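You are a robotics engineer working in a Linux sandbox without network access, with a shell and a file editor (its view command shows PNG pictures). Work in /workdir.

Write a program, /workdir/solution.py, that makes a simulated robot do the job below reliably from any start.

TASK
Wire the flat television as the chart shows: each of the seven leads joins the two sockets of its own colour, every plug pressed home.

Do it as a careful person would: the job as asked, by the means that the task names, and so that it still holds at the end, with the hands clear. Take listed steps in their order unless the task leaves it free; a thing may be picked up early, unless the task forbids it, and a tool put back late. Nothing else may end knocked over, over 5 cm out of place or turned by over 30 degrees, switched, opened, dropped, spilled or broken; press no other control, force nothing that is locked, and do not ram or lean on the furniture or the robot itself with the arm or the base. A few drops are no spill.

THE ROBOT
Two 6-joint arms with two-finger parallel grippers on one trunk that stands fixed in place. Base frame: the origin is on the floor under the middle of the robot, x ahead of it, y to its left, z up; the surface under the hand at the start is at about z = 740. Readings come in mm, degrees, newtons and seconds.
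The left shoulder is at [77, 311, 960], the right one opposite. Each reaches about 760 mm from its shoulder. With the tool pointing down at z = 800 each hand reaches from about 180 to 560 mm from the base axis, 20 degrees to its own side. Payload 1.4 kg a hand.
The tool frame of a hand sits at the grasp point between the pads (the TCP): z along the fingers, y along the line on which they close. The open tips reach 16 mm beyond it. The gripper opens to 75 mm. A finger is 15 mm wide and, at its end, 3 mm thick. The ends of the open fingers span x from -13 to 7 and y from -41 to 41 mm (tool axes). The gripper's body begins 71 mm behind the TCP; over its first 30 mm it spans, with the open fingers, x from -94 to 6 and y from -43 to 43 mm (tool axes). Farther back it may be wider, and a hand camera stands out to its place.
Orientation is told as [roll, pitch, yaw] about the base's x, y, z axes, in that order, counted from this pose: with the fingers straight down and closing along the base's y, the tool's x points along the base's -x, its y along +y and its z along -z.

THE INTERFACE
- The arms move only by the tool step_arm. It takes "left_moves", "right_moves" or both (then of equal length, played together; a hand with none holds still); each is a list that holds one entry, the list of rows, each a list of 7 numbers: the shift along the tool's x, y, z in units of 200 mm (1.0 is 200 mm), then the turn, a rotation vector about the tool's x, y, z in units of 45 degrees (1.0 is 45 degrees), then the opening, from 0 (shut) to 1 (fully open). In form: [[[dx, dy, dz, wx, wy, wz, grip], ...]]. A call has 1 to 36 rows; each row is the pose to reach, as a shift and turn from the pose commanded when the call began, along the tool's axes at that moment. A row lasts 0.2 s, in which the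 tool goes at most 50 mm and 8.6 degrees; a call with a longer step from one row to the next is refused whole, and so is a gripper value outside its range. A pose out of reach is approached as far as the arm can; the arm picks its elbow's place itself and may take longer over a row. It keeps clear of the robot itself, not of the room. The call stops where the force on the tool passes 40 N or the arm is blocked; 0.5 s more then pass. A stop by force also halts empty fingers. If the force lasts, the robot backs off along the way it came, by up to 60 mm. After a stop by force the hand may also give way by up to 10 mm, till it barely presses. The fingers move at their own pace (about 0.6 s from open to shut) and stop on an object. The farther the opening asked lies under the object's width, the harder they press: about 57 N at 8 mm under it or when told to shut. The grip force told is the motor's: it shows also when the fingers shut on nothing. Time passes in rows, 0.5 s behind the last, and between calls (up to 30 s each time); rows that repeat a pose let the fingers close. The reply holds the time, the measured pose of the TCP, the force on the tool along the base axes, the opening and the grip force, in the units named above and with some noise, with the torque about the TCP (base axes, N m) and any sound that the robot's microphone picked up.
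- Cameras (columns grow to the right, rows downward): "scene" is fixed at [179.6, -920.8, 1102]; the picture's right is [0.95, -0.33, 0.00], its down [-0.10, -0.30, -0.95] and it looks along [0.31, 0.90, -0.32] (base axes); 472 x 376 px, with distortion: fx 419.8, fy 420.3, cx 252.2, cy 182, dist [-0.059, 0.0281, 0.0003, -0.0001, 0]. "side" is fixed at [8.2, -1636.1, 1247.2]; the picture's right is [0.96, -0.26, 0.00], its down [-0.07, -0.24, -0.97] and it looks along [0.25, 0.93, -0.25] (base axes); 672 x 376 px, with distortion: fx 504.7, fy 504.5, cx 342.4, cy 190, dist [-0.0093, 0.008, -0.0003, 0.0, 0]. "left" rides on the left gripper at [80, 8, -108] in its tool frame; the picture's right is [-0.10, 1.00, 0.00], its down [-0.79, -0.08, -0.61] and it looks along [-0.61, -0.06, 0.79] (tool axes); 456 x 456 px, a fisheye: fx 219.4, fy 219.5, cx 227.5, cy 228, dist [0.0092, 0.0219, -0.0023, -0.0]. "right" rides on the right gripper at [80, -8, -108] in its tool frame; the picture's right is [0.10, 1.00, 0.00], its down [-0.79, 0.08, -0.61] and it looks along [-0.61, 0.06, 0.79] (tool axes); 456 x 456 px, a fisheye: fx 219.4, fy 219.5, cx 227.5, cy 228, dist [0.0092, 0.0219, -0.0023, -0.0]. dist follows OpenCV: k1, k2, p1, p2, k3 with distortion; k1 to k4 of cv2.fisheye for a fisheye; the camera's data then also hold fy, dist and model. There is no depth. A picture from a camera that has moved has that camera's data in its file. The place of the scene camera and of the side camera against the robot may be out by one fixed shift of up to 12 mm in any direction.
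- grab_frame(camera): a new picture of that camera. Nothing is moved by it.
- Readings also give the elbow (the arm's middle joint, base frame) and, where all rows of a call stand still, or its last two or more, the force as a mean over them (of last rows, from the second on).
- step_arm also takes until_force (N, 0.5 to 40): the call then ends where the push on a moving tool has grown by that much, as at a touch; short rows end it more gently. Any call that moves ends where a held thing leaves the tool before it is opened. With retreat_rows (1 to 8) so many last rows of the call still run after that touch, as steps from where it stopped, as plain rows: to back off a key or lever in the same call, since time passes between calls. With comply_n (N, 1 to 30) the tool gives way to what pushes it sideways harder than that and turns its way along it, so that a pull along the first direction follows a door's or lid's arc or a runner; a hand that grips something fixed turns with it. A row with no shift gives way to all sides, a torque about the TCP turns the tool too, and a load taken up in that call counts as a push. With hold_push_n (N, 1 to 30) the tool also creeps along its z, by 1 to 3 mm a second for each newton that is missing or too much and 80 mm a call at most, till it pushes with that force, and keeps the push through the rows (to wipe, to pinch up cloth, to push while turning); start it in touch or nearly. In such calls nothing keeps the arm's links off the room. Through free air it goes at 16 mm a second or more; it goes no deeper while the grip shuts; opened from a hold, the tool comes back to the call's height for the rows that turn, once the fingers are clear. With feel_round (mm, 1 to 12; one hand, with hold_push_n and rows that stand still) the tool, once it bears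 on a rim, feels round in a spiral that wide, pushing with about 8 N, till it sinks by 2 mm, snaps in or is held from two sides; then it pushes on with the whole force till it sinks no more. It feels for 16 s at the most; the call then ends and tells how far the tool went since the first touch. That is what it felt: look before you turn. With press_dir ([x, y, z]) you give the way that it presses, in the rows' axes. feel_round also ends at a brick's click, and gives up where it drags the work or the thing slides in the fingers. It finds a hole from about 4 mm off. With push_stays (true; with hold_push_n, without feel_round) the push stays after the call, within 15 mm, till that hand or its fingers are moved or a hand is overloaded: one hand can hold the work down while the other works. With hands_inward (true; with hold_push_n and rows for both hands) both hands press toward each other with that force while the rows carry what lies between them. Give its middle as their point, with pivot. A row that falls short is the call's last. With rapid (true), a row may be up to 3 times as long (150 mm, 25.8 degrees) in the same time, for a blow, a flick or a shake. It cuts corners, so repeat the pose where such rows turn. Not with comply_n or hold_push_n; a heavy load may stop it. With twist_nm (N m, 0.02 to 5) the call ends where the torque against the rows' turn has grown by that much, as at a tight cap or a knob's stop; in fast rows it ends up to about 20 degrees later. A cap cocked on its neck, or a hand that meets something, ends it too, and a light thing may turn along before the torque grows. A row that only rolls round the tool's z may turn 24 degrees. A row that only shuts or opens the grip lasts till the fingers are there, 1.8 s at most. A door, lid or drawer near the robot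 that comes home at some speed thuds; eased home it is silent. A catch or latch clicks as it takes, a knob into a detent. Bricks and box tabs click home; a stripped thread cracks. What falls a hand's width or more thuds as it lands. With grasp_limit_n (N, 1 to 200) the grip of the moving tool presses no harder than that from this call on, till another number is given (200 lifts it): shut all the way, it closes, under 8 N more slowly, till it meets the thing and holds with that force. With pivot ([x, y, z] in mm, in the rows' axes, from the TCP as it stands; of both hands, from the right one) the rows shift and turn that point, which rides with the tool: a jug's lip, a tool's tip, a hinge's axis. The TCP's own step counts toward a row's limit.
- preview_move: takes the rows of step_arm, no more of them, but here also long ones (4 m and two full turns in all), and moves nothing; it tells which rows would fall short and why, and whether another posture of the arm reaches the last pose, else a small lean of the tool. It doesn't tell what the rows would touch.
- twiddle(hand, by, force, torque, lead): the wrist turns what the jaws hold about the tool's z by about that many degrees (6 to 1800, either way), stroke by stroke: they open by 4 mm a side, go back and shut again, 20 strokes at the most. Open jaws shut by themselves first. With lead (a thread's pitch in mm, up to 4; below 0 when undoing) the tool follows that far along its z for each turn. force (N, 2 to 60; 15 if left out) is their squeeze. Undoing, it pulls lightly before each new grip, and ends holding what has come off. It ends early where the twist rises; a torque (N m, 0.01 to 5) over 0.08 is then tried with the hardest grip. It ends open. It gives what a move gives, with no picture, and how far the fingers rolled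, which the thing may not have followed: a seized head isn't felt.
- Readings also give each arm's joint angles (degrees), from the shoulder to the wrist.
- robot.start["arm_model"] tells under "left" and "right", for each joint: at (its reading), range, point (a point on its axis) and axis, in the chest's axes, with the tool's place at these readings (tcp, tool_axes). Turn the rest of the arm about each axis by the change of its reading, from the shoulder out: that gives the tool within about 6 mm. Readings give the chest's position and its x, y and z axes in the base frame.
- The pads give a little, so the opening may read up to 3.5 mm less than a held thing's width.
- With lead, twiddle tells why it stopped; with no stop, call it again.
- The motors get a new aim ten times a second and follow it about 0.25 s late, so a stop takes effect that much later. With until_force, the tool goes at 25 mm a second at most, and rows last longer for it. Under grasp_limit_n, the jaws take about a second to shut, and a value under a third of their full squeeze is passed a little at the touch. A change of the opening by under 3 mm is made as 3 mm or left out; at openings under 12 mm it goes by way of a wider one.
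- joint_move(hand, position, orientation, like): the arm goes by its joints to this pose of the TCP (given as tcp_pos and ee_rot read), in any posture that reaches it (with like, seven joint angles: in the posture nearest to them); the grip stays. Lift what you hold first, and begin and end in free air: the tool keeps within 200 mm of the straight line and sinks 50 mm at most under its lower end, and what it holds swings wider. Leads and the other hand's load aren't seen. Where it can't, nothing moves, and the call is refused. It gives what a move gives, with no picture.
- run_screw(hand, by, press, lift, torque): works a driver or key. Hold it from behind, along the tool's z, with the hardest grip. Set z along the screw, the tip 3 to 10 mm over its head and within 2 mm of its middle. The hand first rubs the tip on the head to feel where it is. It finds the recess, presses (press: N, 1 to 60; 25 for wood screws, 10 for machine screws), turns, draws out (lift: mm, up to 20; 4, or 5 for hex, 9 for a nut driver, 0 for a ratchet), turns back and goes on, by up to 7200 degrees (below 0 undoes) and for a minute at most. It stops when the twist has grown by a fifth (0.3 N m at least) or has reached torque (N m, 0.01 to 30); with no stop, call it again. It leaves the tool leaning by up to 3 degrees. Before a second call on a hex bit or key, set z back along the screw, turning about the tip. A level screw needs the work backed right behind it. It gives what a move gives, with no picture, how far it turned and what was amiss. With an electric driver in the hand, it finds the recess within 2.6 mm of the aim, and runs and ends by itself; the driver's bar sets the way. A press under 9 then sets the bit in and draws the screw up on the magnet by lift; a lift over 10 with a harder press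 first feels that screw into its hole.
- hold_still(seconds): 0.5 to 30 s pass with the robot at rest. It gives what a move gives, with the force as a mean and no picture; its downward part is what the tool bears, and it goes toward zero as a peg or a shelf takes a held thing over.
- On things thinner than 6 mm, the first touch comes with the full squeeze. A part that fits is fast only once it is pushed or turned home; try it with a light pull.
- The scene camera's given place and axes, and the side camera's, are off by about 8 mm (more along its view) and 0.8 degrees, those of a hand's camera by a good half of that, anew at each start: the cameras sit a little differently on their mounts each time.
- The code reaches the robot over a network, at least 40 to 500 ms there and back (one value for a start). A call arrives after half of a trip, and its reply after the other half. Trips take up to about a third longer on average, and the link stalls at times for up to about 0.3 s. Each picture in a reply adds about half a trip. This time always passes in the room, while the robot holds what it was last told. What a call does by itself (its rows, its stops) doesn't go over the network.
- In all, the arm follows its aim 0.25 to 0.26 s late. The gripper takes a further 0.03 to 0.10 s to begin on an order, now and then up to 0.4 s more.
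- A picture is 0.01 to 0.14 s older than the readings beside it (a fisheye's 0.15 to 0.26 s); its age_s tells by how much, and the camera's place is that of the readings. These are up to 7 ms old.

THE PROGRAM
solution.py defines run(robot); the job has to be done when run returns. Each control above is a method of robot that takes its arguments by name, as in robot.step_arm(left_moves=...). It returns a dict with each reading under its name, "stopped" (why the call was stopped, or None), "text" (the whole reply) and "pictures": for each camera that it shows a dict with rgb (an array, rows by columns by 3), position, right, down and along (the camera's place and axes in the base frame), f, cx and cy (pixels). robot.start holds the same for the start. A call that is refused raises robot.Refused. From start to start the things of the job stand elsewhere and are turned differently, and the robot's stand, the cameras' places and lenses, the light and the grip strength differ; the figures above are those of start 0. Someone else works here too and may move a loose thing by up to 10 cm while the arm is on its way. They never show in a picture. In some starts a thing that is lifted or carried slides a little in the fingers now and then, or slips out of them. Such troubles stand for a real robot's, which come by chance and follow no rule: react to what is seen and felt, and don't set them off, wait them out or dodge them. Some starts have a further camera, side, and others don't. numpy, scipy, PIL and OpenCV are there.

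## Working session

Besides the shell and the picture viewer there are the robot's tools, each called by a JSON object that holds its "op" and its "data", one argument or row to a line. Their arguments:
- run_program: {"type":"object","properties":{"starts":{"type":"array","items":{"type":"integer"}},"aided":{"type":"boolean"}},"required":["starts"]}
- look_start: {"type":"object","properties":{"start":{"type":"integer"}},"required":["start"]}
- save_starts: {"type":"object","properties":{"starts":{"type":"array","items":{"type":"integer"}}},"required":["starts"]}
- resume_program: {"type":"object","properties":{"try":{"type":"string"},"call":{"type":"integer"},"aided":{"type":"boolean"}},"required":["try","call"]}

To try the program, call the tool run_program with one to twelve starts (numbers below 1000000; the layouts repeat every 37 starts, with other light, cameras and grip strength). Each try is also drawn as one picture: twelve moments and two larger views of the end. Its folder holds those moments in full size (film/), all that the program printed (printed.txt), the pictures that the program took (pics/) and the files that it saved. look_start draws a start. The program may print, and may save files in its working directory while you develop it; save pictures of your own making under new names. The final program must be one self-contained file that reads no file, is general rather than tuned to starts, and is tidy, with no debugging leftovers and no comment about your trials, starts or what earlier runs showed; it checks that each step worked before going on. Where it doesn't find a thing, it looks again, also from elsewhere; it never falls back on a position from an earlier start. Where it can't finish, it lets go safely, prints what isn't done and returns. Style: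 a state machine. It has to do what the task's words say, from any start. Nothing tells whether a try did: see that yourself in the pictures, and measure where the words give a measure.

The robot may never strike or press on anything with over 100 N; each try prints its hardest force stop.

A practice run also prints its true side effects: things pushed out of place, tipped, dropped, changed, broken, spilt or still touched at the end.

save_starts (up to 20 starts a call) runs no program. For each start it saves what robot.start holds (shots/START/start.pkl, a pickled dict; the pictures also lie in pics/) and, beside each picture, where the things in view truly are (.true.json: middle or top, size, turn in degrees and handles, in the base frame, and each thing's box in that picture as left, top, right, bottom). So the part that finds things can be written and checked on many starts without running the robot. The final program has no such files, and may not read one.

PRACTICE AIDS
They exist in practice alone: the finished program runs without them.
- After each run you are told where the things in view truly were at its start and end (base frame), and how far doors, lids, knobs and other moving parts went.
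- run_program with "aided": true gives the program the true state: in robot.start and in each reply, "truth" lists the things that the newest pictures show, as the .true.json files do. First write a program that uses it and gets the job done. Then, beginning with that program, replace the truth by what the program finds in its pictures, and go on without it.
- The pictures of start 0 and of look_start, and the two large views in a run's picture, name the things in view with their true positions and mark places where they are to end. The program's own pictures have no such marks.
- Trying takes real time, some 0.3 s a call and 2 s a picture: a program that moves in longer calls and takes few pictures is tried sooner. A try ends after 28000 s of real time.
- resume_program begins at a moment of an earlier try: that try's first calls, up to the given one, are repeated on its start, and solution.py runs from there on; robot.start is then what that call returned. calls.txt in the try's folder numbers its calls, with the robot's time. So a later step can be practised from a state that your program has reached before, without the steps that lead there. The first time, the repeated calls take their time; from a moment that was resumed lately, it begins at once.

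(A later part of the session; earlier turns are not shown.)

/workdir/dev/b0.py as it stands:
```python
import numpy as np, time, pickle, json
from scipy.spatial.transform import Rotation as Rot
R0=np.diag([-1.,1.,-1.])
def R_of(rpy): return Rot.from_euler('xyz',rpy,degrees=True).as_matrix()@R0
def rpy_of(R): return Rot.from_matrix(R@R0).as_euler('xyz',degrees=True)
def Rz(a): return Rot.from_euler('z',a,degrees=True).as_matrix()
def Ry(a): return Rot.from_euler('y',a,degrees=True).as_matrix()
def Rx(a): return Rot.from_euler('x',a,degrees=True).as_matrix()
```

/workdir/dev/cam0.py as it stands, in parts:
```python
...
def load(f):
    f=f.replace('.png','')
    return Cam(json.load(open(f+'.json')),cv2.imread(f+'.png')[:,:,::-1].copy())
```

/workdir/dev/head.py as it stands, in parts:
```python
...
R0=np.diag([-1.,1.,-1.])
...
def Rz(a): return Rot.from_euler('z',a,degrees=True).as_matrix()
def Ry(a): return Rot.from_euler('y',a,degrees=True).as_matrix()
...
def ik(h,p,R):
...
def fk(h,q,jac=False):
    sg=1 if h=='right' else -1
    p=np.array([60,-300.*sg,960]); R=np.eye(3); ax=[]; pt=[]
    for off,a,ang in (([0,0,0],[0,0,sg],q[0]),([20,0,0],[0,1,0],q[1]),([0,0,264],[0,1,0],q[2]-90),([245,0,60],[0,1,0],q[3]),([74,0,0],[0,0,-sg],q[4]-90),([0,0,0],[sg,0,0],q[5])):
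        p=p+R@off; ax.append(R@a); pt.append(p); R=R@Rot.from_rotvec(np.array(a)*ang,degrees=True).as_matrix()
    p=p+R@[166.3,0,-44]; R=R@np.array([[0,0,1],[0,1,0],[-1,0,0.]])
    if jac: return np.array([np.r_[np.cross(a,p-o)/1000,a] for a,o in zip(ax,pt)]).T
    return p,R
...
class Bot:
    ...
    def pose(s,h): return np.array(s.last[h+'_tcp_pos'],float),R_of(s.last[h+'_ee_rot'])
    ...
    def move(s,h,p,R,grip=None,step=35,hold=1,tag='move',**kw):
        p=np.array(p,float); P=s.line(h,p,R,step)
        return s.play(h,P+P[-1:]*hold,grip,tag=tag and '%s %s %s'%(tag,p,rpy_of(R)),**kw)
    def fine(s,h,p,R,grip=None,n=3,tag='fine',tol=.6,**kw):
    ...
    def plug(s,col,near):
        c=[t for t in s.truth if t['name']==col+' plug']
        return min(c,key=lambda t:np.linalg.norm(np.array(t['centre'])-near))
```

View /workdir/v/a.png

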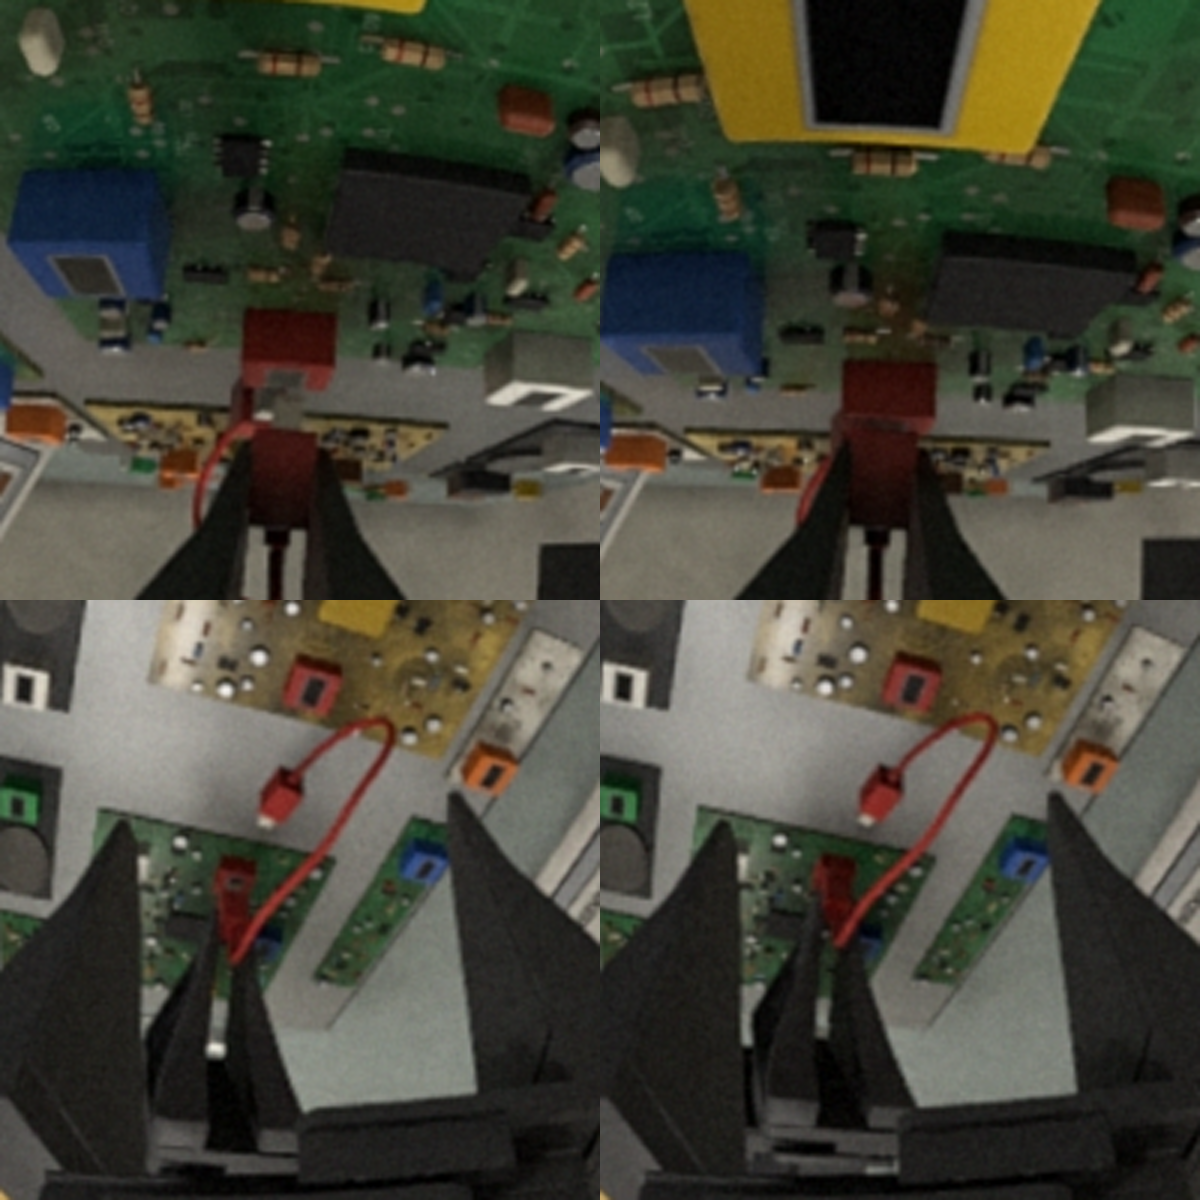

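```bash
cd /workdir; cat > dev/x1.py <<'EOF'
K=np.array([80,80,80,10,10,10.])
def run(robot):
    b=Bot(robot); h='right'; b.grip[h]=0; LOG=[]
    op=b.play
    def play(*a,**k):
        r=op(*a,**k); LOG.append((b.qc[h].copy(),b.q(h),r[h+'_force'],r[h+'_wrist_torque'],r['stopped'],b.plug('red',b.pose(h)[0]))); return r
    b.play=play
    S=np.array([437.5,-29.8,779]); beta=55.5; ax=np.array([np.sin(np.radians(beta)),0,np.cos(np.radians(beta))])
    def tip():
        t=b.plug('red',b.pose(h)[0]); return np.array(t['centre'])+13.5*b.pose(h)[1]@ax-S
    def ty():
        t=b.plug('red',b.pose(h)[0]); return t['yaw'],t['tilt']
    def force(F,n,q0=None,base=None,hold=2):
        q=b.q(h) if q0 is None else q0; J=fk(h,q,True); dq=np.degrees(J.T@np.r_[F,0,0,0]/K); c=b.qc[h].copy()
        P=[fk(h,c+(q+dq-c)*k/n) for k in range(1,n+1)]
        return b.play(h,P+P[-1:]*hold,learn=False,tag=None)
    Rn=b.pose(h)[1]; rng=np.random.default_rng(1)
    for dx,dy in [(1.5,0),(-1.5,0),(0,2),(0,-2),(2.5,0),(-2.5,0),(0,3.5),(0,-3.5),(3.5,0),(-3.5,0),(2,2),(-2,-2)]:
        R=Rn
        for k in range(5):
            e=tip()-[dx,dy,3.5]
            if k and np.linalg.norm(e[:2])<.9 and abs(e[2])<3: break
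            b.fine(h,b.pose(h)[0]-e,R,n=1,tag=None)
        t0=tip()
        b.fine(h,b.pose(h)[0]-[0,0,t0[2]+.5],R,n=1,tag=None,learn=False); t1=tip()
        out=[]
        q0=b.q(h)
        for f in (10,18,26):
            r=force([0,0,-f],4,q0); out.append((tip().round(1).tolist(),r[h+'_force'][2]))
            if 'snap' in r['text'] or r['stopped']: break
        print((dx,dy),'hover',t0,'touch',t1,out,ty(),'SNAP' if 'snap' in r['text'] else '',bool(r['stopped']))
        r=force([0,0,0],3)
        for f in (5,10,15,20,25,30,35):
            if tip()[2]>-2: break
            r=force([0,0,f],3)
        if f>5: print('    out at',f-5,tip(),ty(),[l for l in r['text'].split('\n') if 'heard' in l])
        b.move(h,b.pose(h)[0]-tip()+[0,0,14],Rn,tag=None)
    pickle.dump(LOG,open('log.pkl','wb'))
EOF
cat dev/head.py dev/x1.py > solution.py
```

```text
(no output)
```

{"op": "resume_program", "data": {
  "try": "006_start2",
  "call": 34,
  "aided": true
}}

```text
start 2: the program ran to its end; ended at 248 s after 125 calls; force stops 0; side effects: flat red a is still touched; picture: runs/010_start2/film.png
truly, at the start (base frame, mm): brown lead middle [291.0, -249.0, 744.0]; brown plug middle [195.0, -192.0, 748.0], turned -123.0 degrees; brown plug middle [387.0, -302.0, 748.0], turned -120.0 degrees; orange lead middle [419.0, 484.0, 744.0]; orange plug middle [304.0, 448.0, 748.0], turned -72.0 degrees; orange plug middle [534.0, 521.0, 748.0], turned -73.0 degrees; red lead middle [423.0, -359.0, 744.0]; red plug middle [299.0, -326.0, 748.0], turned -105.0 degrees; red plug middle [546.0, -392.0, 748.0], turned -105.0 degrees; blue lead middle [393.0, 283.0, 744.0]; blue plug middle [271.0, 285.0, 748.0], turned -91.0 degrees; blue plug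 middle [514.0, 280.0, 748.0], turned -91.0 degrees; yellow lead middle [327.0, 366.0, 744.0]; yellow plug middle [200.0, 376.0, 748.0], turned -94.0 degrees; yellow plug middle [455.0, 357.0, 748.0], turned -94.0 degrees; white lead middle [367.0, -230.0, 744.0]
truly, at the end (base frame, mm): brown lead middle [291.0, -249.0, 744.0]; brown plug middle [195.0, -192.0, 748.0], turned -123.0 degrees; brown plug middle [387.0, -302.0, 748.0], turned -120.0 degrees; orange lead middle [419.0, 484.0, 744.0]; orange plug middle [304.0, 448.0, 748.0], turned -72.0 degrees; orange plug middle [534.0, 521.0, 748.0], turned -73.0 degrees; red lead middle [449.0, 42.0, 811.0]; red plug middle [435.0, -33.0, 793.0], turned 1.0 degrees; red plug middle [443.0, 26.0, 772.0], turned -13.0 degrees; blue lead middle [393.0, 283.0, 744.0]; blue plug middle [271.0, 285.0, 748.0], turned -91.0 degrees; blue plug middle [514.0, 280.0, 748.0], turned -91.0 degrees; yellow lead middle [327.0, 366.0, 744.0]; yellow plug middle [200.0, 376.0, 748.0], turned -94.0 degrees; yellow plug middle [455.0, 357.0, 748.0], turned -94.0 degrees; white lead middle [367.0, -230.0, 744.0]
(1.5, 0) hover [ 0.1 -1.6  0.6] touch [ 0.3 -1.6  0.6] [([0.2, -2.7, -0.4], 11.8), ([0.1, -2.8, -0.4], 19.2), ([-0.1, -2.9, -0.4], 25.3)] (0.0, 6)  False
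(-1.5, 0) hover [-5.  -1.6  0.6] touch [-4.7 -1.5  0.6] [([-4.8, -1.5, 0.6], 11.1), ([-4.9, -1.6, 0.6], 18.2), ([-5.1, -1.7, 0.6], 25.4)] (1.0, 5)  False
(0, 2) hover [-2.8  2.5  0.6] touch [-2.8  2.4  0.6] [([-2.8, 2.4, 0.6], 11.7), ([-3.0, 1.4, 0.6], 19.5), ([-3.2, 1.2, 0.6], 25.5)] (1.0, 5)  False
(0, -2) hover [ 0.2 -2.6  2.6] touch [-0.8 -2.6 -0.4] [([-0.9, -2.7, -0.4], 13.1), ([-1.0, -2.7, -0.4], 19.6), ([-1.2, -2.8, -0.4], 26.3)] (0.0, 6)  False
(2.5, 0) hover [5.3 2.5 6.6] touch [5.3 2.4 0.6] [([5.2, 2.4, 0.6], 11.6), ([5.1, 2.4, 0.6], 18.9), ([4.9, 2.3, 0.6], 24.3)] (1.0, 5)  False
(-2.5, 0) hover [-4.9 -1.7  1.6] touch [-3.7 -1.4  0.6] [([-3.8, -1.4, 0.6], 12.4), ([-3.9, -1.4, 0.6], 19.2), ([-4.1, -1.5, 0.6], 25.9)] (1.0, 4)  False
(0, 3.5) hover [-2.9  3.4  1.6] touch [-1.8  3.4  0.6] [([-2.8, 3.4, 0.6], 11.4), ([-3.0, 3.4, 0.6], 18.6), ([-3.2, 3.2, 0.6], 24.2)] (1.0, 5)  False
(0, -3.5) hover [ 0.2 -3.6  4.6] touch [ 1.2 -2.6 -0.4] [([0.1, -2.7, -0.4], 12.1), ([0.0, -2.7, -0.4], 19.0), ([0.7, -2.8, -0.4], 24.8)] (0.0, 6)  False
(3.5, 0) hover [ 3.1 -0.6  1.6] touch [4.2 0.5 0.6] [([4.2, 0.5, 0.6], 12.0), ([4.1, 0.4, 0.6], 18.1), ([3.9, 0.3, 0.6], 25.4)] (0.0, 5)  False
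(-3.5, 0) hover [-2.8  0.4  4.6] touch [-2.8  0.5  0.6] [([-1.9, 1.4, 0.6], 11.7), ([-2.0, 1.5, 0.6], 18.7), ([-2.2, 1.4, 0.6], 26.2)] (1.0, 5)  False
(2, 2) hover [0.1 2.4 3.6] touch [0.3 2.5 0.6] [([0.2, 2.5, 0.6], 11.5), ([0.1, 2.4, 0.6], 19.7), ([-0.1, 2.3, 0.6], 25.6)] (1.0, 5)  False
(-2, -2) hover [-1.8 -2.6  3.6] touch [-1.7 -2.6  0.6] [([-1.8, -2.6, 0.6], 12.8), ([-1.9, -2.6, 0.6], 19.1), ([-2.1, -2.7, 0.6], 25.9)] (1.0, 5)  False
```

```bash
cd /workdir; cat runs/010_start2/printed.txt | cut -c1-300
```

```text
(1.5, 0) hover [ 0.1 -1.6  0.6] touch [ 0.3 -1.6  0.6] [([0.2, -2.7, -0.4], 11.8), ([0.1, -2.8, -0.4], 19.2), ([-0.1, -2.9, -0.4], 25.3)] (0.0, 6)  False
(-1.5, 0) hover [-5.  -1.6  0.6] touch [-4.7 -1.5  0.6] [([-4.8, -1.5, 0.6], 11.1), ([-4.9, -1.6, 0.6], 18.2), ([-5.1, -1.7, 0.6], 25.4)] (1.0, 5)  False
(0, 2) hover [-2.8  2.5  0.6] touch [-2.8  2.4  0.6] [([-2.8, 2.4, 0.6], 11.7), ([-3.0, 1.4, 0.6], 19.5), ([-3.2, 1.2, 0.6], 25.5)] (1.0, 5)  False
(0, -2) hover [ 0.2 -2.6  2.6] touch [-0.8 -2.6 -0.4] [([-0.9, -2.7, -0.4], 13.1), ([-1.0, -2.7, -0.4], 19.6), ([-1.2, -2.8, -0.4], 26.3)] (0.0, 6)  False
(2.5, 0) hover [5.3 2.5 6.6] touch [5.3 2.4 0.6] [([5.2, 2.4, 0.6], 11.6), ([5.1, 2.4, 0.6], 18.9), ([4.9, 2.3, 0.6], 24.3)] (1.0, 5)  False
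(-2.5, 0) hover [-4.9 -1.7  1.6] touch [-3.7 -1.4  0.6] [([-3.8, -1.4, 0.6], 12.4), ([-3.9, -1.4, 0.6], 19.2), ([-4.1, -1.5, 0.6], 25.9)] (1.0, 4)  False
(0, 3.5) hover [-2.9  3.4  1.6] touch [-1.8  3.4  0.6] [([-2.8, 3.4, 0.6], 11.4), ([-3.0, 3.4, 0.6], 18.6), ([-3.2, 3.2, 0.6], 24.2)] (1.0, 5)  False
(0, -3.5) hover [ 0.2 -3.6  4.6] touch [ 1.2 -2.6 -0.4] [([0.1, -2.7, -0.4], 12.1), ([0.0, -2.7, -0.4], 19.0), ([0.7, -2.8, -0.4], 24.8)] (0.0, 6)  False
(3.5, 0) hover [ 3.1 -0.6  1.6] touch [4.2 0.5 0.6] [([4.2, 0.5, 0.6], 12.0), ([4.1, 0.4, 0.6], 18.1), ([3.9, 0.3, 0.6], 25.4)] (0.0, 5)  False
(-3.5, 0) hover [-2.8  0.4  4.6] touch [-2.8  0.5  0.6] [([-1.9, 1.4, 0.6], 11.7), ([-2.0, 1.5, 0.6], 18.7), ([-2.2, 1.4, 0.6], 26.2)] (1.0, 5)  False
(2, 2) hover [0.1 2.4 3.6] touch [0.3 2.5 0.6] [([0.2, 2.5, 0.6], 11.5), ([0.1, 2.4, 0.6], 19.7), ([-0.1, 2.3, 0.6], 25.6)] (1.0, 5)  False
(-2, -2) hover [-1.8 -2.6  3.6] touch [-1.7 -2.6  0.6] [([-1.8, -2.6, 0.6], 12.8), ([-1.9, -2.6, 0.6], 19.1), ([-2.1, -2.7, 0.6], 25.9)] (1.0, 5)  False
```

```bash
cd /workdir; cat dev/b0.py dev/kin0.py > dev/k.py; cat > dev/t.py <<'EOF'
from k import *
np.set_printoptions(precision=2,suppress=True,linewidth=220)
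L=pickle.load(open('runs/010_start2/log.pkl','rb'))
D=np.array([l[0]-l[1] for l in L]); T=np.array([fk('right',l[1],True).T@np.r_[l[2],l[3]] for l in L])
for j in range(6):
    A=np.c_[np.radians(D[:,j]),np.ones(len(D))]; c=np.linalg.lstsq(A,-T[:,j],rcond=None)[0]; print(j,c,np.std(A@c+T[:,j]))
for i in range(1,62):
    print(i,'dqc',L[i][0]-L[i-1][0],'dq',L[i][1]-L[i-1][1],'lag',D[i],L[i][5]['centre'])
EOF
python3 dev/t.py
```

```text
0 [55.36 -0.38] 0.49780452262452296
1 [69.4   1.52] 1.0833419129412156
2 [73.31  1.08] 0.5990169370002757
3 [ 8.76 -0.03] 0.6342831809285954
4 [11.28 -0.13] 0.33514309876460796
5 [ 9.32 -0.02] 0.1327560679171279
1 dqc [ 0.44 -2.18 -0.33  0.65  1.16 -0.27] dq [ 0.2 -0.1 -0.1  0.3  0.1 -0.2] lag [ 0.42 -1.43 -1.66  1.89  1.74 -0.61] [438.0, -29.0, 793.0]
2 dqc [ 0.27 -0.49 -0.46  0.34  1.15  1.15] dq [ 0.2 -0.1 -0.4  0.7  0.7  0.1] lag [ 0.49 -1.82 -1.72  1.53  2.19  0.44] [438.0, -29.0, 793.0]
3 dqc [ 0.06 -0.37 -0.14  0.13  0.22 -0.  ] dq [ 0.   0.  -0.1  0.2  0.2  0.1] lag [ 0.55 -2.19 -1.76  1.46  2.22  0.34] [438.0, -30.0, 793.0]
4 dqc [ 0.2  -0.35 -0.18  0.    0.15  0.  ] dq [ 0.1  0.  -0.2  0.4  0.3  0. ] lag [ 0.64 -2.55 -1.73  1.06  2.07  0.34] [438.0, -30.0, 793.0]
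5 dqc [-0.   -0.22  3.45 -2.94  0.   -0.  ] dq [ 0.  -0.5  1.3 -1.7  0.1  0. ] lag [ 0.64 -2.27  0.42 -0.18  1.97  0.34] [438.0, -30.0, 793.0]
6 dqc [-0.64  5.35  1.5   3.98  2.82 -0.39] dq [-0.2  0.3  0.3 -0.2  0.5  0. ] lag [ 0.2   2.78  1.62  4.    4.29 -0.05] [438.0, -31.0, 792.0]
7 dqc [-0.    2.46  1.53  3.04  3.83 -0.04] dq [ 0.   0.1  0.1  0.4  0.1 -0.1] lag [0.2  5.14 3.05 6.64 8.01 0.02] [438.0, -31.0, 792.0]
8 dqc [ 0.    2.46  1.53  3.04  3.83 -0.04] dq [0.  0.6 0.4 0.1 0.1 0. ] lag [ 0.2   7.    4.18  9.58 11.74 -0.02] [438.0, -31.0, 792.0]
9 dqc [ -0.2   -7.    -4.18  -9.57 -11.74   0.02] dq [-0.4 -0.8 -0.1 -1.2 -1.4  0. ] lag [0.4 0.8 0.1 1.2 1.4 0. ] [438.0, -31.0, 792.0]
10 dqc [ 0.08 -2.36 -1.77  2.37 -0.91 -0.16] dq [ 0.1 -0.2 -0.5  1.1 -0.1 -0.1] lag [ 0.38 -1.36 -1.17  2.47  0.59 -0.06] [437.0, -32.0, 793.0]
11 dqc [ 0.9  -1.   -0.57 -0.2   2.18  0.77] dq [ 0.4 -0.1 -0.4  0.8  1.2  0.1] lag [ 0.88 -2.26 -1.34  1.47  1.57  0.61] [437.0, -33.0, 792.0]
12 dqc [ 0.36 -0.42 -0.   -2.48 -1.92  0.48] dq [ 0.5 -0.2  0.  -0.1  0.   0.5] lag [ 0.74 -2.48 -1.34 -0.91 -0.35  0.59] [436.0, -30.0, 794.0]
13 dqc [ 0.   -0.08 -0.   -0.49 -0.37  0.  ] dq [ 0.   0.   0.  -0.8 -0.3  0. ] lag [ 0.74 -2.56 -1.34 -0.6  -0.42  0.59] [438.0, -28.0, 795.0]
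14 dqc [-0.   -0.25 -0.    2.98 -0.   -0.  ] dq [ 0.  -0.4 -0.1  1.3  0.   0. ] lag [ 0.74 -2.41 -1.24  1.08 -0.42  0.59] [435.0, -30.0, 797.0]
15 dqc [ 0.    3.51  2.26 -2.78  0.    0.14] dq [ 0.   0.5  0.8 -1.2 -0.2  0.4] lag [ 0.74  0.6   0.22 -0.5  -0.22  0.33] [433.0, -30.0, 793.0]
16 dqc [-0.   -3.39  1.31 -1.51  2.19 -1.13] dq [ 0.  -0.6  1.1 -1.4  0.1 -0.2] lag [ 0.74 -2.2   0.43 -0.61  1.87 -0.6 ] [433.0, -30.0, 793.0]
17 dqc [-0.74  5.25  1.48  4.47  2.91  0.55] dq [-0.3  0.2  0.6 -0.7 -0.3 -0.1] lag [0.3  2.85 1.31 4.56 5.08 0.05] [433.0, -30.0, 793.0]
18 dqc [ 0.    2.44  1.53  3.09  3.82 -0.04] dq [ 0.   0.2  0.1  0.3  0.1 -0.1] lag [0.3  5.09 2.74 7.34 8.8  0.11] [433.0, -30.0, 793.0]
19 dqc [-0.    2.44  1.53  3.09  3.82 -0.04] dq [0.  0.6 0.4 0.1 0.1 0. ] lag [ 0.3   6.93  3.86 10.33 12.53  0.07] [433.0, -30.0, 793.0]
20 dqc [ -0.3   -6.93  -3.86 -10.33 -12.53  -0.07] dq [-0.3 -0.8 -0.5 -0.7 -1.   0.1] lag [ 0.3  0.8  0.5  0.7  1.  -0.1] [433.0, -30.0, 793.0]
21 dqc [-0.1  -1.59 -3.57  3.99 -0.06 -0.5 ] dq [-0.1 -0.1 -1.5  3.3  0.  -0.2] lag [ 0.3  -0.69 -1.57  1.39  0.94 -0.4 ] [430.0, -31.0, 796.0]
22 dqc [ 0.91  2.33 -1.67 -2.19  1.89 -0.25] dq [ 0.6  1.2 -1.4 -0.5  1.6  0. ] lag [ 0.62  0.44 -1.84 -0.3   1.23 -0.65] [439.0, -30.0, 792.0]
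23 dqc [ 0.34 -3.46  2.62 -0.54 -2.08  1.45] dq [ 0.2 -0.9  1.  -1.2 -0.2  0.3] lag [ 0.75 -2.13 -0.22  0.37 -0.65  0.5 ] [438.0, -28.0, 794.0]
24 dqc [ 0.12 -0.   -2.12  2.02 -0.08  0.12] dq [ 0.2  0.  -0.5  0.9 -0.1  0.3] lag [ 0.67 -2.13 -1.84  1.49 -0.63  0.33] [436.0, -27.0, 795.0]
25 dqc [-0.    2.94 -0.46  0.26 -0.1  -1.16] dq [ 0.   0.7 -0.9  0.4 -0.2 -0.7] lag [ 0.67  0.11 -1.4   1.35 -0.53 -0.13] [439.0, -25.0, 795.0]
26 dqc [-0.   -2.97  2.36 -1.86 -0.    1.02] dq [ 0.  -0.4  1.2 -1.   0.   0.7] lag [ 0.67 -2.46 -0.24  0.48 -0.53  0.18] [435.0, -26.0, 793.0]
27 dqc [ 0.   -0.    0.44 -0.68  2.22 -0.  ] dq [ 0.  -0.1  0.2 -0.3  0.1  0. ] lag [ 0.67 -2.36 -0.    0.1   1.59  0.18] [435.0, -26.0, 793.0]
28 dqc [-0.67  5.44  1.92  3.77  3.18 -0.24] dq [-0.3  0.3  0.3 -0.1  0.3 -0.1] lag [0.3  2.78 1.62 3.97 4.47 0.05] [435.0, -26.0, 793.0]
29 dqc [-0.    2.46  1.54  3.1   3.81 -0.04] dq [-0.1  0.2  0.2  0.1 -0.3 -0.1] lag [0.4  5.04 2.96 6.97 8.58 0.1 ] [435.0, -27.0, 793.0]
30 dqc [ 0.    2.46  1.54  3.1   3.81 -0.04] dq [0.1 0.7 0.4 0.1 0.2 0. ] lag [ 0.3   6.81  4.1   9.96 12.2   0.06] [435.0, -27.0, 793.0]
31 dqc [ -0.3   -6.81  -4.1   -9.96 -12.2   -0.06] dq [-0.3 -1.  -0.3 -0.9 -1.1  0.1] lag [ 0.3  1.   0.3  0.9  1.1 -0.1] [435.0, -27.0, 793.0]
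32 dqc [-0.36 -2.33 -2.18  3.   -0.45 -0.75] dq [-0.1 -0.1 -0.3  1.2 -0.2 -0.5] lag [ 0.04 -1.23 -1.58  2.7   0.85 -0.35] [433.0, -28.0, 793.0]
33 dqc [-0.41 -0.   -1.14  0.77  1.39 -0.82] dq [-0.7  0.  -0.8  1.8  0.8 -1.1] lag [ 0.33 -1.23 -1.91  1.67  1.45 -0.07] [436.0, -35.0, 793.0]
34 dqc [ 0.82 -0.   -0.25 -1.83  0.    0.75] dq [ 0.4  0.   0.  -0.5  0.1  0.1] lag [ 0.75 -1.23 -2.16  0.34  1.35  0.58] [438.0, -34.0, 794.0]
35 dqc [ 0.34 -1.33 -0.12 -0.4   0.    0.69] dq [ 0.3 -0.1 -0.5  0.   0.   0.7] lag [ 0.79 -2.46 -1.78 -0.06  1.35  0.57] [439.0, -31.0, 796.0]
36 dqc [ 0.   -0.12  2.06 -0.24  0.    0.  ] dq [ 0.  -0.2  0.6 -0.7  0.1  0.4] lag [ 0.79 -2.38 -0.32  0.4   1.25  0.17] [438.0, -31.0, 795.0]
37 dqc [ 0.    3.26 -0.   -0.41 -1.28 -0.94] dq [ 0.1  0.5  0.3 -0.5 -0.1 -0.3] lag [ 0.69  0.38 -0.63  0.49  0.06 -0.47] [437.0, -31.0, 792.0]
38 dqc [-0.69  2.68  2.53  3.26  4.75  0.41] dq [-0.4  0.2  0.2  0.   0.3 -0.1] lag [0.4  2.87 1.7  3.75 4.51 0.04] [437.0, -31.0, 792.0]
39 dqc [-0.    2.46  1.52  3.    3.85 -0.05] dq [0.  0.2 0.1 0.2 0.  0. ] lag [ 0.4   5.12  3.13  6.55  8.35 -0.01] [437.0, -31.0, 792.0]
40 dqc [ 0.    2.46  1.52  3.    3.85 -0.05] dq [0.1 0.6 0.4 0.1 0.1 0. ] lag [ 0.3   6.98  4.25  9.45 12.1  -0.05] [437.0, -31.0, 792.0]
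41 dqc [ -0.3   -6.98  -4.25  -9.45 -12.1    0.05] dq [-0.4 -0.9 -0.3 -0.9 -1.3 -0.2] lag [0.4 0.9 0.3 0.9 1.3 0.2] [437.0, -31.0, 792.0]
42 dqc [ 0.07 -2.43 -1.96  2.53 -0.51 -0.27] dq [-0.1 -0.1 -0.2  0.4 -0.1 -0.3] lag [ 0.57 -1.43 -1.46  3.03  0.89  0.23] [437.0, -31.0, 792.0]
43 dqc [ 0.62  1.92 -2.07  1.39  1.42  0.  ] dq [ 0.4  0.4 -2.   3.1  1.1  0. ] lag [ 0.79  0.1  -1.53  1.32  1.2   0.23] [439.0, -34.0, 794.0]
44 dqc [ 0.54 -2.68  1.68 -3.01  0.    0.84] dq [ 0.6 -0.1  0.  -0.8  0.   0.5] lag [ 0.73 -2.48  0.16 -0.89  1.2   0.58] [439.0, -29.0, 795.0]
45 dqc [-0.   -0.22  0.31 -0.37  0.    0.13] dq [ 0.  -0.2  0.7 -1.2  0.   0.3] lag [ 0.73 -2.49 -0.24 -0.06  1.2   0.41] [438.0, -29.0, 793.0]
46 dqc [-0.   -0.   -2.01  3.04  0.   -0.52] dq [ 0.  -0.1 -0.2  1.3  0.   0. ] lag [ 0.73 -2.39 -2.04  1.69  1.2  -0.11] [436.0, -30.0, 794.0]
47 dqc [ 0.   -0.   -0.04 -2.82  0.    0.  ] dq [ 0.   0.  -0.8 -0.8  0.   0. ] lag [ 0.73 -2.39 -1.28 -0.33  1.2  -0.11] [443.0, -26.0, 799.0]
48 dqc [ 0.    3.72 -0.41 -0.46  0.    0.  ] dq [ 0.1  1.   0.1 -0.8  0.   0. ] lag [ 0.63  0.33 -1.8   0.01  1.2  -0.11] [443.0, -26.0, 793.0]
49 dqc [-0.63  2.8   3.73  3.82  3.58  0.06] dq [-0.3  0.2  0.4 -0.3  0.  -0.1] lag [0.3  2.92 1.53 4.13 4.78 0.05] [443.0, -26.0, 793.0]
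50 dqc [ 0.    2.5   1.55  3.06  3.83 -0.04] dq [-0.2  0.1  0.3  0.  -0.2 -0.1] lag [0.5  5.32 2.78 7.19 8.81 0.11] [443.0, -26.0, 793.0]
51 dqc [ 0.    2.5   1.55  3.06  3.83 -0.04] dq [0.1 0.8 0.3 0.1 0.1 0. ] lag [ 0.4   7.02  4.03 10.15 12.54  0.08] [443.0, -26.0, 793.0]
52 dqc [ -0.4   -7.02  -4.03 -10.15 -12.54  -0.08] dq [-0.3 -1.  -0.1 -1.2 -1.4  0.1] lag [ 0.3  1.   0.1  1.2  1.4 -0.1] [443.0, -26.0, 793.0]
53 dqc [ 0.04 -3.72  0.1   2.11 -0.04 -0.15] dq [-0.1 -0.9  0.7  0.8  0.1  0. ] lag [ 0.44 -1.82 -0.5   2.51  1.26 -0.25] [438.0, -29.0, 794.0]
54 dqc [ 0.89 -1.19  0.67  0.27  1.4  -0.  ] dq [ 0.5 -0.7  0.5  1.2  1.3 -0.3] lag [ 0.83 -2.31 -0.33  1.58  1.35  0.05] [433.0, -32.0, 793.0]
55 dqc [ 0.39 -0.2  -0.   -2.75  0.15  1.06] dq [ 0.6 -0.4  0.3 -1.3  0.3  0.8] lag [ 0.61 -2.11 -0.63  0.14  1.2   0.31] [434.0, -28.0, 795.0]
56 dqc [-0.73  2.52 -1.4   2.3  -1.24 -0.63] dq [-0.3  0.2  0.   0.8  0.  -0.1] lag [ 0.18  0.21 -2.03  1.64 -0.04 -0.21] [432.0, -29.0, 794.0]
57 dqc [-0.24 -0.   -0.4  -1.87 -0.29 -0.46] dq [-0.3  0.1 -0.8 -0.1  0.  -0.6] lag [ 0.25  0.11 -1.63 -0.13 -0.33 -0.07] [437.0, -28.0, 797.0]
58 dqc [ 0.   -0.    1.49  2.04 -0.32 -0.  ] dq [ 0.1  0.   0.9  0.1 -0.1  0. ] lag [ 0.15  0.11 -1.04  1.81 -0.54 -0.07] [433.0, -30.0, 794.0]
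59 dqc [-0.1  -0.    1.06 -3.34 -0.22  0.  ] dq [-0.2  0.   0.8 -2.  -0.7  0. ] lag [ 0.24  0.11 -0.78  0.47 -0.07 -0.07] [434.0, -30.0, 793.0]
60 dqc [-0.24  2.94  2.68  3.39  4.92  0.03] dq [-0.2  0.2  0.2 -0.1  0.   0. ] lag [ 0.2   2.85  1.7   3.96  4.85 -0.04] [434.0, -30.0, 793.0]
61 dqc [ 0.    2.44  1.52  3.09  3.88 -0.03] dq [-0.1  0.2  0.7 -0.3 -0.5  0. ] lag [ 0.3   5.1   2.53  7.35  9.23 -0.07] [434.0, -30.0, 793.0]
```

```bash
cd /workdir; cat > dev/x1.py <<'EOF'
def run(robot):
    b=Bot(robot); h='right'
    np.set_printoptions(precision=2,suppress=True,linewidth=200)
    R=Rz(90)@Ry(-45)@R0; p=np.array([437,-40,900.])
    b.move(h,[350,-300,950],Rz(45)@Ry(-20)@R0,tag=None); b.move(h,p,R,tag=None)
    rng=np.random.default_rng(0)
    def go(Q):
        b.play(h,[fk(h,q) for q in Q],tag=None,learn=False); return b.q(h)
    s=np.array([1,1,1,-1,1,1.]); A=np.array([1.5,3.5,3,3.5,3,2.5])
    for name in ('fast','slow','dither'):
        c=s*np.array([.3,.5,.5,.5,.5,.4])*(name!='dither')
        for i in range(9):
            pd=p+(rng.uniform(-3,3,3) if i>3 else 0); qd=ik(h,pd,R); qc=qd+c
            if name=='fast': Q=[qc-s*A]*2+[qc]*3
            elif name=='slow': Q=[qc-s*A]*2+[qc-s*A*k for k in (.5,.3,.15)]+[qc]*3
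            else: Q=[qc+s*A*.6*(-1)**k*a for k,a in enumerate(np.linspace(1,.2,9))]+[qc]*2
            q=go(Q); e=q-qd; P=b.pose(h)[0]
            if i==3: robot.hold_still(seconds=2); q2=go([qc]); print('   creep',q2-q)
            print(name,i,'lag',qc-q,'e',e,'mm',P-pd)
            c=c-e*(1 if i==0 else .5)
EOF
cat dev/head.py dev/x1.py > solution.py
```

```text
(no output)
```

{"op": "run_program", "data": {
  "starts": [2,5],
  "aided": true
}}

```text
start 2: the program ran to its end; ended at 82 s after 35 calls; force stops 0; side effects: none; picture: runs/011_start2/film.png
truly, at the start (base frame, mm): brown lead middle [291.0, -249.0, 744.0]; brown plug middle [195.0, -192.0, 748.0], turned -123.0 degrees; brown plug middle [387.0, -302.0, 748.0], turned -120.0 degrees; orange lead middle [419.0, 484.0, 744.0]; orange plug middle [304.0, 448.0, 748.0], turned -72.0 degrees; orange plug middle [534.0, 521.0, 748.0], turned -73.0 degrees; red lead middle [423.0, -359.0, 744.0]; red plug middle [299.0, -326.0, 748.0], turned -105.0 degrees; red plug middle [546.0, -392.0, 748.0], turned -105.0 degrees; blue lead middle [393.0, 283.0, 744.0]; blue plug middle [271.0, 285.0, 748.0], turned -91.0 degrees; blue plug middle [514.0, 280.0, 748.0], turned -91.0 degrees; yellow lead middle [327.0, 366.0, 744.0]; yellow plug middle [200.0, 376.0, 748.0], turned -94.0 degrees; yellow plug middle [455.0, 357.0, 748.0], turned -94.0 degrees; white lead middle [367.0, -230.0, 744.0]
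truly, at the end (base frame, mm): brown lead middle [291.0, -249.0, 744.0]; brown plug middle [195.0, -192.0, 748.0], turned -123.0 degrees; brown plug middle [387.0, -302.0, 748.0], turned -120.0 degrees; orange lead middle [419.0, 484.0, 744.0]; orange plug middle [304.0, 448.0, 748.0], turned -72.0 degrees; orange plug middle [534.0, 521.0, 748.0], turned -73.0 degrees; red lead middle [423.0, -359.0, 744.0]; red plug middle [299.0, -326.0, 748.0], turned -105.0 degrees; red plug middle [546.0, -392.0, 748.0], turned -105.0 degrees; blue lead middle [393.0, 283.0, 744.0]; blue plug middle [271.0, 285.0, 748.0], turned -91.0 degrees; blue plug middle [514.0, 280.0, 748.0], turned -91.0 degrees; yellow lead middle [327.0, 366.0, 744.0]; yellow plug middle [200.0, 376.0, 748.0], turned -94.0 degrees; yellow plug middle [455.0, 357.0, 748.0], turned -94.0 degrees; white lead middle [367.0, -230.0, 744.0]
1.14  1.13 -1.41  0.8   0.6 ] e [-0.12  0.19 -0.55  0.57 -0.09 -0.25] mm [ 0.7  -0.38  1.02]
fast 6 lag [ 0.2   1.17  0.56 -0.86  0.74  0.5 ] e [-0.05  0.06  0.29 -0.26  0.01 -0.02] mm [-0.04 -0.98 -1.46]
fast 7 lag [ 0.37  0.58  1.19 -1.01  0.92  0.65] e [-0.2   0.62 -0.48  0.02 -0.17 -0.16] mm [ 2.19 -0.4  -2.12]
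fast 8 lag [ 0.21  1.18  0.4  -0.47  0.78  0.36] e [ 0.06 -0.29  0.54 -0.53  0.05  0.21] mm [-0.44 -0.1  -0.18]
slow 0 lag [ 0.52  0.93  0.67 -0.69  1.03  0.66] e [-0.22 -0.43 -0.17  0.19 -0.53 -0.26] mm [0.8 0.3 5.1]
slow 1 lag [ 0.43  0.76  1.34 -1.48  0.87  0.72] e [ 0.08  0.17 -0.67  0.79  0.17 -0.06] mm [0.3 0.4 1.1]
slow 2 lag [ 0.39  1.08  0.67 -0.78  0.88  0.75] e [ 0.08 -0.23  0.33 -0.31  0.07 -0.06] mm [-0.6  0.5  0.6]
   creep [ 0.   0.   0.1 -0.1  0.2  0.1]
slow 3 lag [ 0.35  1.    0.9  -0.92  0.95  0.58] e [ 0.08 -0.03 -0.07 -0.01 -0.03  0.14] mm [-0.2  0.3  0.4]
slow 4 lag [ 0.39  1.15  0.41 -0.63  1.02  0.48] e [-0.   -0.17  0.46 -0.3  -0.08  0.18] mm [-1.15 -0.78 -1.55]
slow 5 lag [ 0.41  1.12  0.81 -0.89  0.81  0.64] e [-0.03 -0.05 -0.17  0.12  0.16 -0.07] mm [ 1.   -0.14  1.43]
slow 6 lag [ 0.28  0.88  1.28 -1.37  0.83  0.67] e [ 0.13  0.21 -0.55  0.53  0.07 -0.07] mm [-0.25  0.98  0.22]
slow 7 lag [ 0.43  1.12  0.7  -0.83  0.85  0.55] e [-0.09 -0.13  0.3  -0.28  0.02  0.09] mm [-0.39 -0.7  -0.48]
slow 8 lag [ 0.27  1.18  0.99 -0.9   0.58  0.22] e [ 0.11 -0.13 -0.14 -0.06  0.28  0.37] mm [0.61 0.29 1.2 ]
dither 0 lag [-0.08 -0.37 -0.53  0.31 -0.27 -0.14] e [ 0.08  0.37  0.53 -0.31  0.27  0.14] mm [-1.5 -1.  -5.7]
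dither 1 lag [-0.07 -0.74 -0.46  0.42 -0.53 -0.18] e [-0.02  0.37 -0.07 -0.11  0.27  0.04] mm [ 1.  -0.7 -2.4]
dither 2 lag [-0.06 -0.92 -0.33  0.47 -0.67 -0.2 ] e [-0.02  0.37 -0.17 -0.11  0.27  0.04] mm [ 1.1 -0.6 -2. ]
   creep [0. 0. 0. 0. 0. 0.]
dither 3 lag [ 0.05 -1.    0.25 -0.17 -0.7  -0.02] e [-0.12  0.27 -0.67  0.59  0.17 -0.16] mm [ 2.  -1.   0.3]
dither 4 lag [-0.05 -0.81  0.09 -0.19 -0.74 -0.12] e [ 0.03 -0.06 -0.17  0.31  0.12  0.02] mm [-0.23  0.17  1.09]
dither 5 lag [-0.07 -0.55 -0.3   0.14 -0.77 -0.12] e [ 0.04 -0.29  0.3  -0.17  0.09  0.01] mm [-0.43 -0.35  0.44]
dither 6 lag [ 0.16 -0.79 -0.73  0.51 -0.57  0.01] e [-0.21  0.1   0.58 -0.46 -0.15 -0.12] mm [-0.22 -1.34 -2.7 ]
dither 7 lag [-0.03 -0.88 -0.19  0.21 -0.57 -0.17] e [ 0.08  0.14 -0.24  0.07 -0.07  0.12] mm [-0.25  1.17  0.17]
dither 8 lag [-0.12 -0.79 -0.35  0.19 -0.64 -0.04] e [ 0.14 -0.02  0.03  0.06  0.03 -0.07] mm [-0.87  0.67  0.45]

start 5: the program ran to its end; ended at 77 s after 35 calls; force stops 0; side effects: none; picture: runs/011_start5/film.png
truly, at the start (base frame, mm): brown lead middle [416.0, -224.0, 744.0]; brown plug middle [307.0, -204.0, 748.0], turned -101.0 degrees; brown plug middle [524.0, -246.0, 748.0], turned -104.0 degrees; orange lead middle [320.0, 538.0, 744.0]; orange plug middle [201.0, 559.0, 748.0], turned -100.0 degrees; orange plug middle [439.0, 517.0, 748.0], turned -100.0 degrees; red lead middle [319.0, -259.0, 744.0]; red plug middle [192.0, -275.0, 748.0], turned -83.0 degrees; red plug middle [446.0, -244.0, 748.0], turned -83.0 degrees; blue lead middle [321.0, 394.0, 744.0]; blue plug middle [202.0, 419.0, 748.0], turned -104.0 degrees; blue plug middle [440.0, 364.0, 748.0], turned -107.0 degrees; yellow lead middle [433.0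, 380.0, 744.0]; yellow plug middle [306.0, 376.0, 748.0], turned -80.0 degrees; yellow plug middle [560.0, 370.0, 748.0], turned -95.0 degrees; white lead middle [333.0, -169.0, 744.0]
truly, at the end (base frame, mm): brown lead middle [416.0, -224.0, 744.0]; brown plug middle [307.0, -204.0, 748.0], turned -101.0 degrees; brown plug middle [524.0, -246.0, 748.0], turned -104.0 degrees; orange lead middle [320.0, 538.0, 744.0]; orange plug middle [201.0, 559.0, 748.0], turned -100.0 degrees; orange plug middle [439.0, 517.0, 748.0], turned -100.0 degrees; red lead middle [319.0, -259.0, 744.0]; red plug middle [192.0, -275.0, 748.0], turned -83.0 degrees; red plug middle [446.0, -244.0, 748.0], turned -83.0 degrees; blue lead middle [321.0, 394.0, 744.0]; blue plug middle [202.0, 419.0, 748.0], turned -104.0 degrees; blue plug middle [440.0, 364.0, 748.0], turned -107.0 degrees; yellow lead middle [433.0, 380.0, 744.0]; yellow plug middle [306.0, 376.0, 748.0], turned -80.0 degrees; yellow plug middle [560.0, 370.0, 748.0], turned -95.0 degrees; white lead middle [333.0, -169.0, 744.0]
 5 lag [ 0.45  1.59 -0.07 -0.76  0.95  0.9 ] e [ 0.08 -0.31  0.35 -0.03 -0.09 -0.15] mm [-1.6   0.02  0.62]
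fast 6 lag [ 0.45  1.07 -0.09 -0.31  0.89  0.35] e [ 0.05  0.36  0.19 -0.46  0.01  0.48] mm [-0.34  0.32 -3.26]
fast 7 lag [ 0.57  0.73  0.99 -1.06  0.87  1.05] e [-0.1   0.52 -0.98  0.52  0.03 -0.46] mm [2.79 0.3  0.68]
fast 8 lag [ 0.16  0.88  0.95 -0.77  0.73  0.61] e [ 0.36  0.11 -0.46 -0.03  0.15  0.21] mm [0.46 2.7  0.72]
slow 0 lag [ 0.32  0.93  0.97 -0.99  0.73  0.26] e [-0.02 -0.43 -0.47  0.49 -0.23  0.14] mm [0.4 0.7 5.3]
slow 1 lag [ 0.33  1.26  0.84 -1.08  0.77  0.72] e [-0.02 -0.33  0.13  0.09 -0.03 -0.46] mm [-0.5 -0.7  1.3]
slow 2 lag [ 0.24  1.33  0.37 -0.43  0.58  0.35] e [ 0.08 -0.23  0.53 -0.61  0.17  0.14] mm [-0.4 -0.1 -0.7]
   creep [0.  0.1 0.1 0.  0.1 0. ]
slow 3 lag [ 0.5   1.05  1.   -1.12  1.1   0.88] e [-0.22  0.17 -0.37  0.39 -0.43 -0.46] mm [ 0.8 -0.6  0.4]
slow 4 lag [ 0.39  1.1   0.76 -1.03  0.97  0.98] e [-0.    0.03  0.06  0.1  -0.08 -0.32] mm [-0.25 -0.18 -0.45]
slow 5 lag [ 0.31  1.17  0.76 -1.09  0.86  0.69] e [ 0.07 -0.05  0.03  0.12  0.06  0.13] mm [-0.8   0.36 -0.07]
slow 6 lag [ 0.23  1.13  0.33 -0.57  0.73  0.22] e [ 0.13  0.01  0.45 -0.47  0.17  0.53] mm [-0.95 -0.02 -1.98]
slow 7 lag [ 0.38  1.07  0.95 -0.93  0.9   0.7 ] e [-0.09  0.07 -0.4   0.12 -0.08 -0.21] mm [1.61 0.8  1.92]
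slow 8 lag [ 0.52  1.13  0.59 -0.7   0.88  0.42] e [-0.19 -0.03  0.16 -0.16 -0.02  0.17] mm [ 0.71 -1.21 -0.1 ]
dither 0 lag [ 0.02 -0.47 -0.23  0.21 -0.27 -0.14] e [-0.02  0.47  0.23 -0.21  0.27  0.14] mm [-0.3 -1.1 -4.8]
dither 1 lag [-0.07 -0.84 -0.46  0.42 -0.53 -0.18] e [ 0.08  0.37  0.23 -0.21  0.27  0.04] mm [-0.5 -0.6 -4.3]
dither 2 lag [-0.01 -0.82 -0.58  0.42 -0.37 -0.1 ] e [-0.02  0.17  0.23 -0.11 -0.03 -0.06] mm [-0.7 -0.6 -2.1]
   creep [0. 0. 0. 0. 0. 0.]
dither 3 lag [ 0.1  -0.8  -0.4   0.18 -0.35 -0.17] e [-0.12  0.07 -0.07  0.19 -0.03  0.04] mm [-0.4 -0.7 -1. ]
dither 4 lag [-0.1  -0.51 -0.36 -0.04 -0.39 -0.37] e [ 0.13 -0.26 -0.07  0.31  0.02  0.22] mm [-1.03  0.37  1.79]
dither 5 lag [-0.07 -0.35 -0.5   0.19 -0.37 -0.17] e [ 0.04 -0.29  0.1  -0.07 -0.01 -0.09] mm [-0.13 -0.15  1.24]
dither 6 lag [ 0.06 -0.59 -0.33 -0.09 -0.22 -0.09] e [-0.11  0.1  -0.12  0.24 -0.15 -0.12] mm [ 0.48 -0.74  0.2 ]
dither 7 lag [ 0.02 -0.58 -0.14 -0.04 -0.22 -0.37] e [-0.02  0.04 -0.24  0.07 -0.07  0.22] mm [0.45 0.37 0.37]
dither 8 lag [-0.12 -0.54 -0.4   0.34 -0.29 -0.49] e [ 0.14 -0.02  0.13 -0.34  0.03  0.23] mm [0.13 0.77 0.05]
```

```bash
cd /workdir; cat runs/011_start2/printed.txt | cut -c1-300| head -14;  cat runs/011_start5/printed.txt | cut -c1-300 | head -14
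```

```text
fast 0 lag [ 0.42  1.23  0.67 -0.99  1.03  0.66] e [-0.12 -0.73 -0.17  0.49 -0.53 -0.26] mm [-0.4  0.5  6.8]
fast 1 lag [ 0.03  1.46  0.74 -0.98  0.57  0.02] e [ 0.38 -0.23 -0.07 -0.01  0.47  0.64] mm [-1.1  2.   1.4]
fast 2 lag [ 0.04  1.58  0.37 -0.58  0.73  0.3 ] e [ 0.18 -0.23  0.33 -0.41  0.07  0.04] mm [-0.8  0.6  0.3]
   creep [ 0.   0.   0.  -0.1  0.   0. ]
fast 3 lag [ 0.05  1.3   0.3  -0.57  0.7   0.38] e [ 0.08  0.17  0.23 -0.21  0.07 -0.06] mm [-0.6  0.3 -2.3]
fast 4 lag [ 0.08  1.27  0.73 -1.    0.68  0.35] e [ 0.01  0.11 -0.31  0.32  0.05  0.01] mm [0.38 0.28 0.55]
fast 5 lag [ 0.2   1.14  1.13 -1.41  0.8   0.6 ] e [-0.12  0.19 -0.55  0.57 -0.09 -0.25] mm [ 0.7  -0.38  1.02]
fast 6 lag [ 0.2   1.17  0.56 -0.86  0.74  0.5 ] e [-0.05  0.06  0.29 -0.26  0.01 -0.02] mm [-0.04 -0.98 -1.46]
fast 7 lag [ 0.37  0.58  1.19 -1.01  0.92  0.65] e [-0.2   0.62 -0.48  0.02 -0.17 -0.16] mm [ 2.19 -0.4  -2.12]
fast 8 lag [ 0.21  1.18  0.4  -0.47  0.78  0.36] e [ 0.06 -0.29  0.54 -0.53  0.05  0.21] mm [-0.44 -0.1  -0.18]
slow 0 lag [ 0.52  0.93  0.67 -0.69  1.03  0.66] e [-0.22 -0.43 -0.17  0.19 -0.53 -0.26] mm [0.8 0.3 5.1]
slow 1 lag [ 0.43  0.76  1.34 -1.48  0.87  0.72] e [ 0.08  0.17 -0.67  0.79  0.17 -0.06] mm [0.3 0.4 1.1]
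slow 2 lag [ 0.39  1.08  0.67 -0.78  0.88  0.75] e [ 0.08 -0.23  0.33 -0.31  0.07 -0.06] mm [-0.6  0.5  0.6]
   creep [ 0.   0.   0.1 -0.1  0.2  0.1]
fast 0 lag [ 0.32  1.43  0.17 -0.29  0.63  0.36] e [-0.02 -0.93  0.33 -0.21 -0.13  0.04] mm [-0.2  0.2  5.2]
fast 1 lag [ 0.53  1.16  0.04 -0.48  0.97  0.62] e [-0.22  0.27  0.13  0.19 -0.33 -0.26] mm [-1.3 -1.3 -2.9]
fast 2 lag [ 0.64  0.93  0.87 -1.28  0.93  0.95] e [-0.22  0.37 -0.77  0.89 -0.13 -0.46] mm [ 1.1 -1.   0.8]
   creep [ 0.   0.   0.1 -0.1  0.   0. ]
fast 3 lag [ 0.65  1.05  0.75 -1.22  0.8   0.78] e [-0.12  0.07 -0.27  0.39  0.07 -0.06] mm [ 0.6 -0.5  0.4]
fast 4 lag [ 0.48  1.47 -0.07 -0.55  0.88  0.75] e [ 0.11 -0.39  0.69 -0.48 -0.05  0.01] mm [-1.52 -0.12  0.05]
fast 5 lag [ 0.45  1.59 -0.07 -0.76  0.95  0.9 ] e [ 0.08 -0.31  0.35 -0.03 -0.09 -0.15] mm [-1.6   0.02  0.62]
fast 6 lag [ 0.45  1.07 -0.09 -0.31  0.89  0.35] e [ 0.05  0.36  0.19 -0.46  0.01  0.48] mm [-0.34  0.32 -3.26]
fast 7 lag [ 0.57  0.73  0.99 -1.06  0.87  1.05] e [-0.1   0.52 -0.98  0.52  0.03 -0.46] mm [2.79 0.3  0.68]
fast 8 lag [ 0.16  0.88  0.95 -0.77  0.73  0.61] e [ 0.36  0.11 -0.46 -0.03  0.15  0.21] mm [0.46 2.7  0.72]
slow 0 lag [ 0.32  0.93  0.97 -0.99  0.73  0.26] e [-0.02 -0.43 -0.47  0.49 -0.23  0.14] mm [0.4 0.7 5.3]
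slow 1 lag [ 0.33  1.26  0.84 -1.08  0.77  0.72] e [-0.02 -0.33  0.13  0.09 -0.03 -0.46] mm [-0.5 -0.7  1.3]
slow 2 lag [ 0.24  1.33  0.37 -0.43  0.58  0.35] e [ 0.08 -0.23  0.53 -0.61  0.17  0.14] mm [-0.4 -0.1 -0.7]
   creep [0.  0.1 0.1 0.  0.1 0. ]
```

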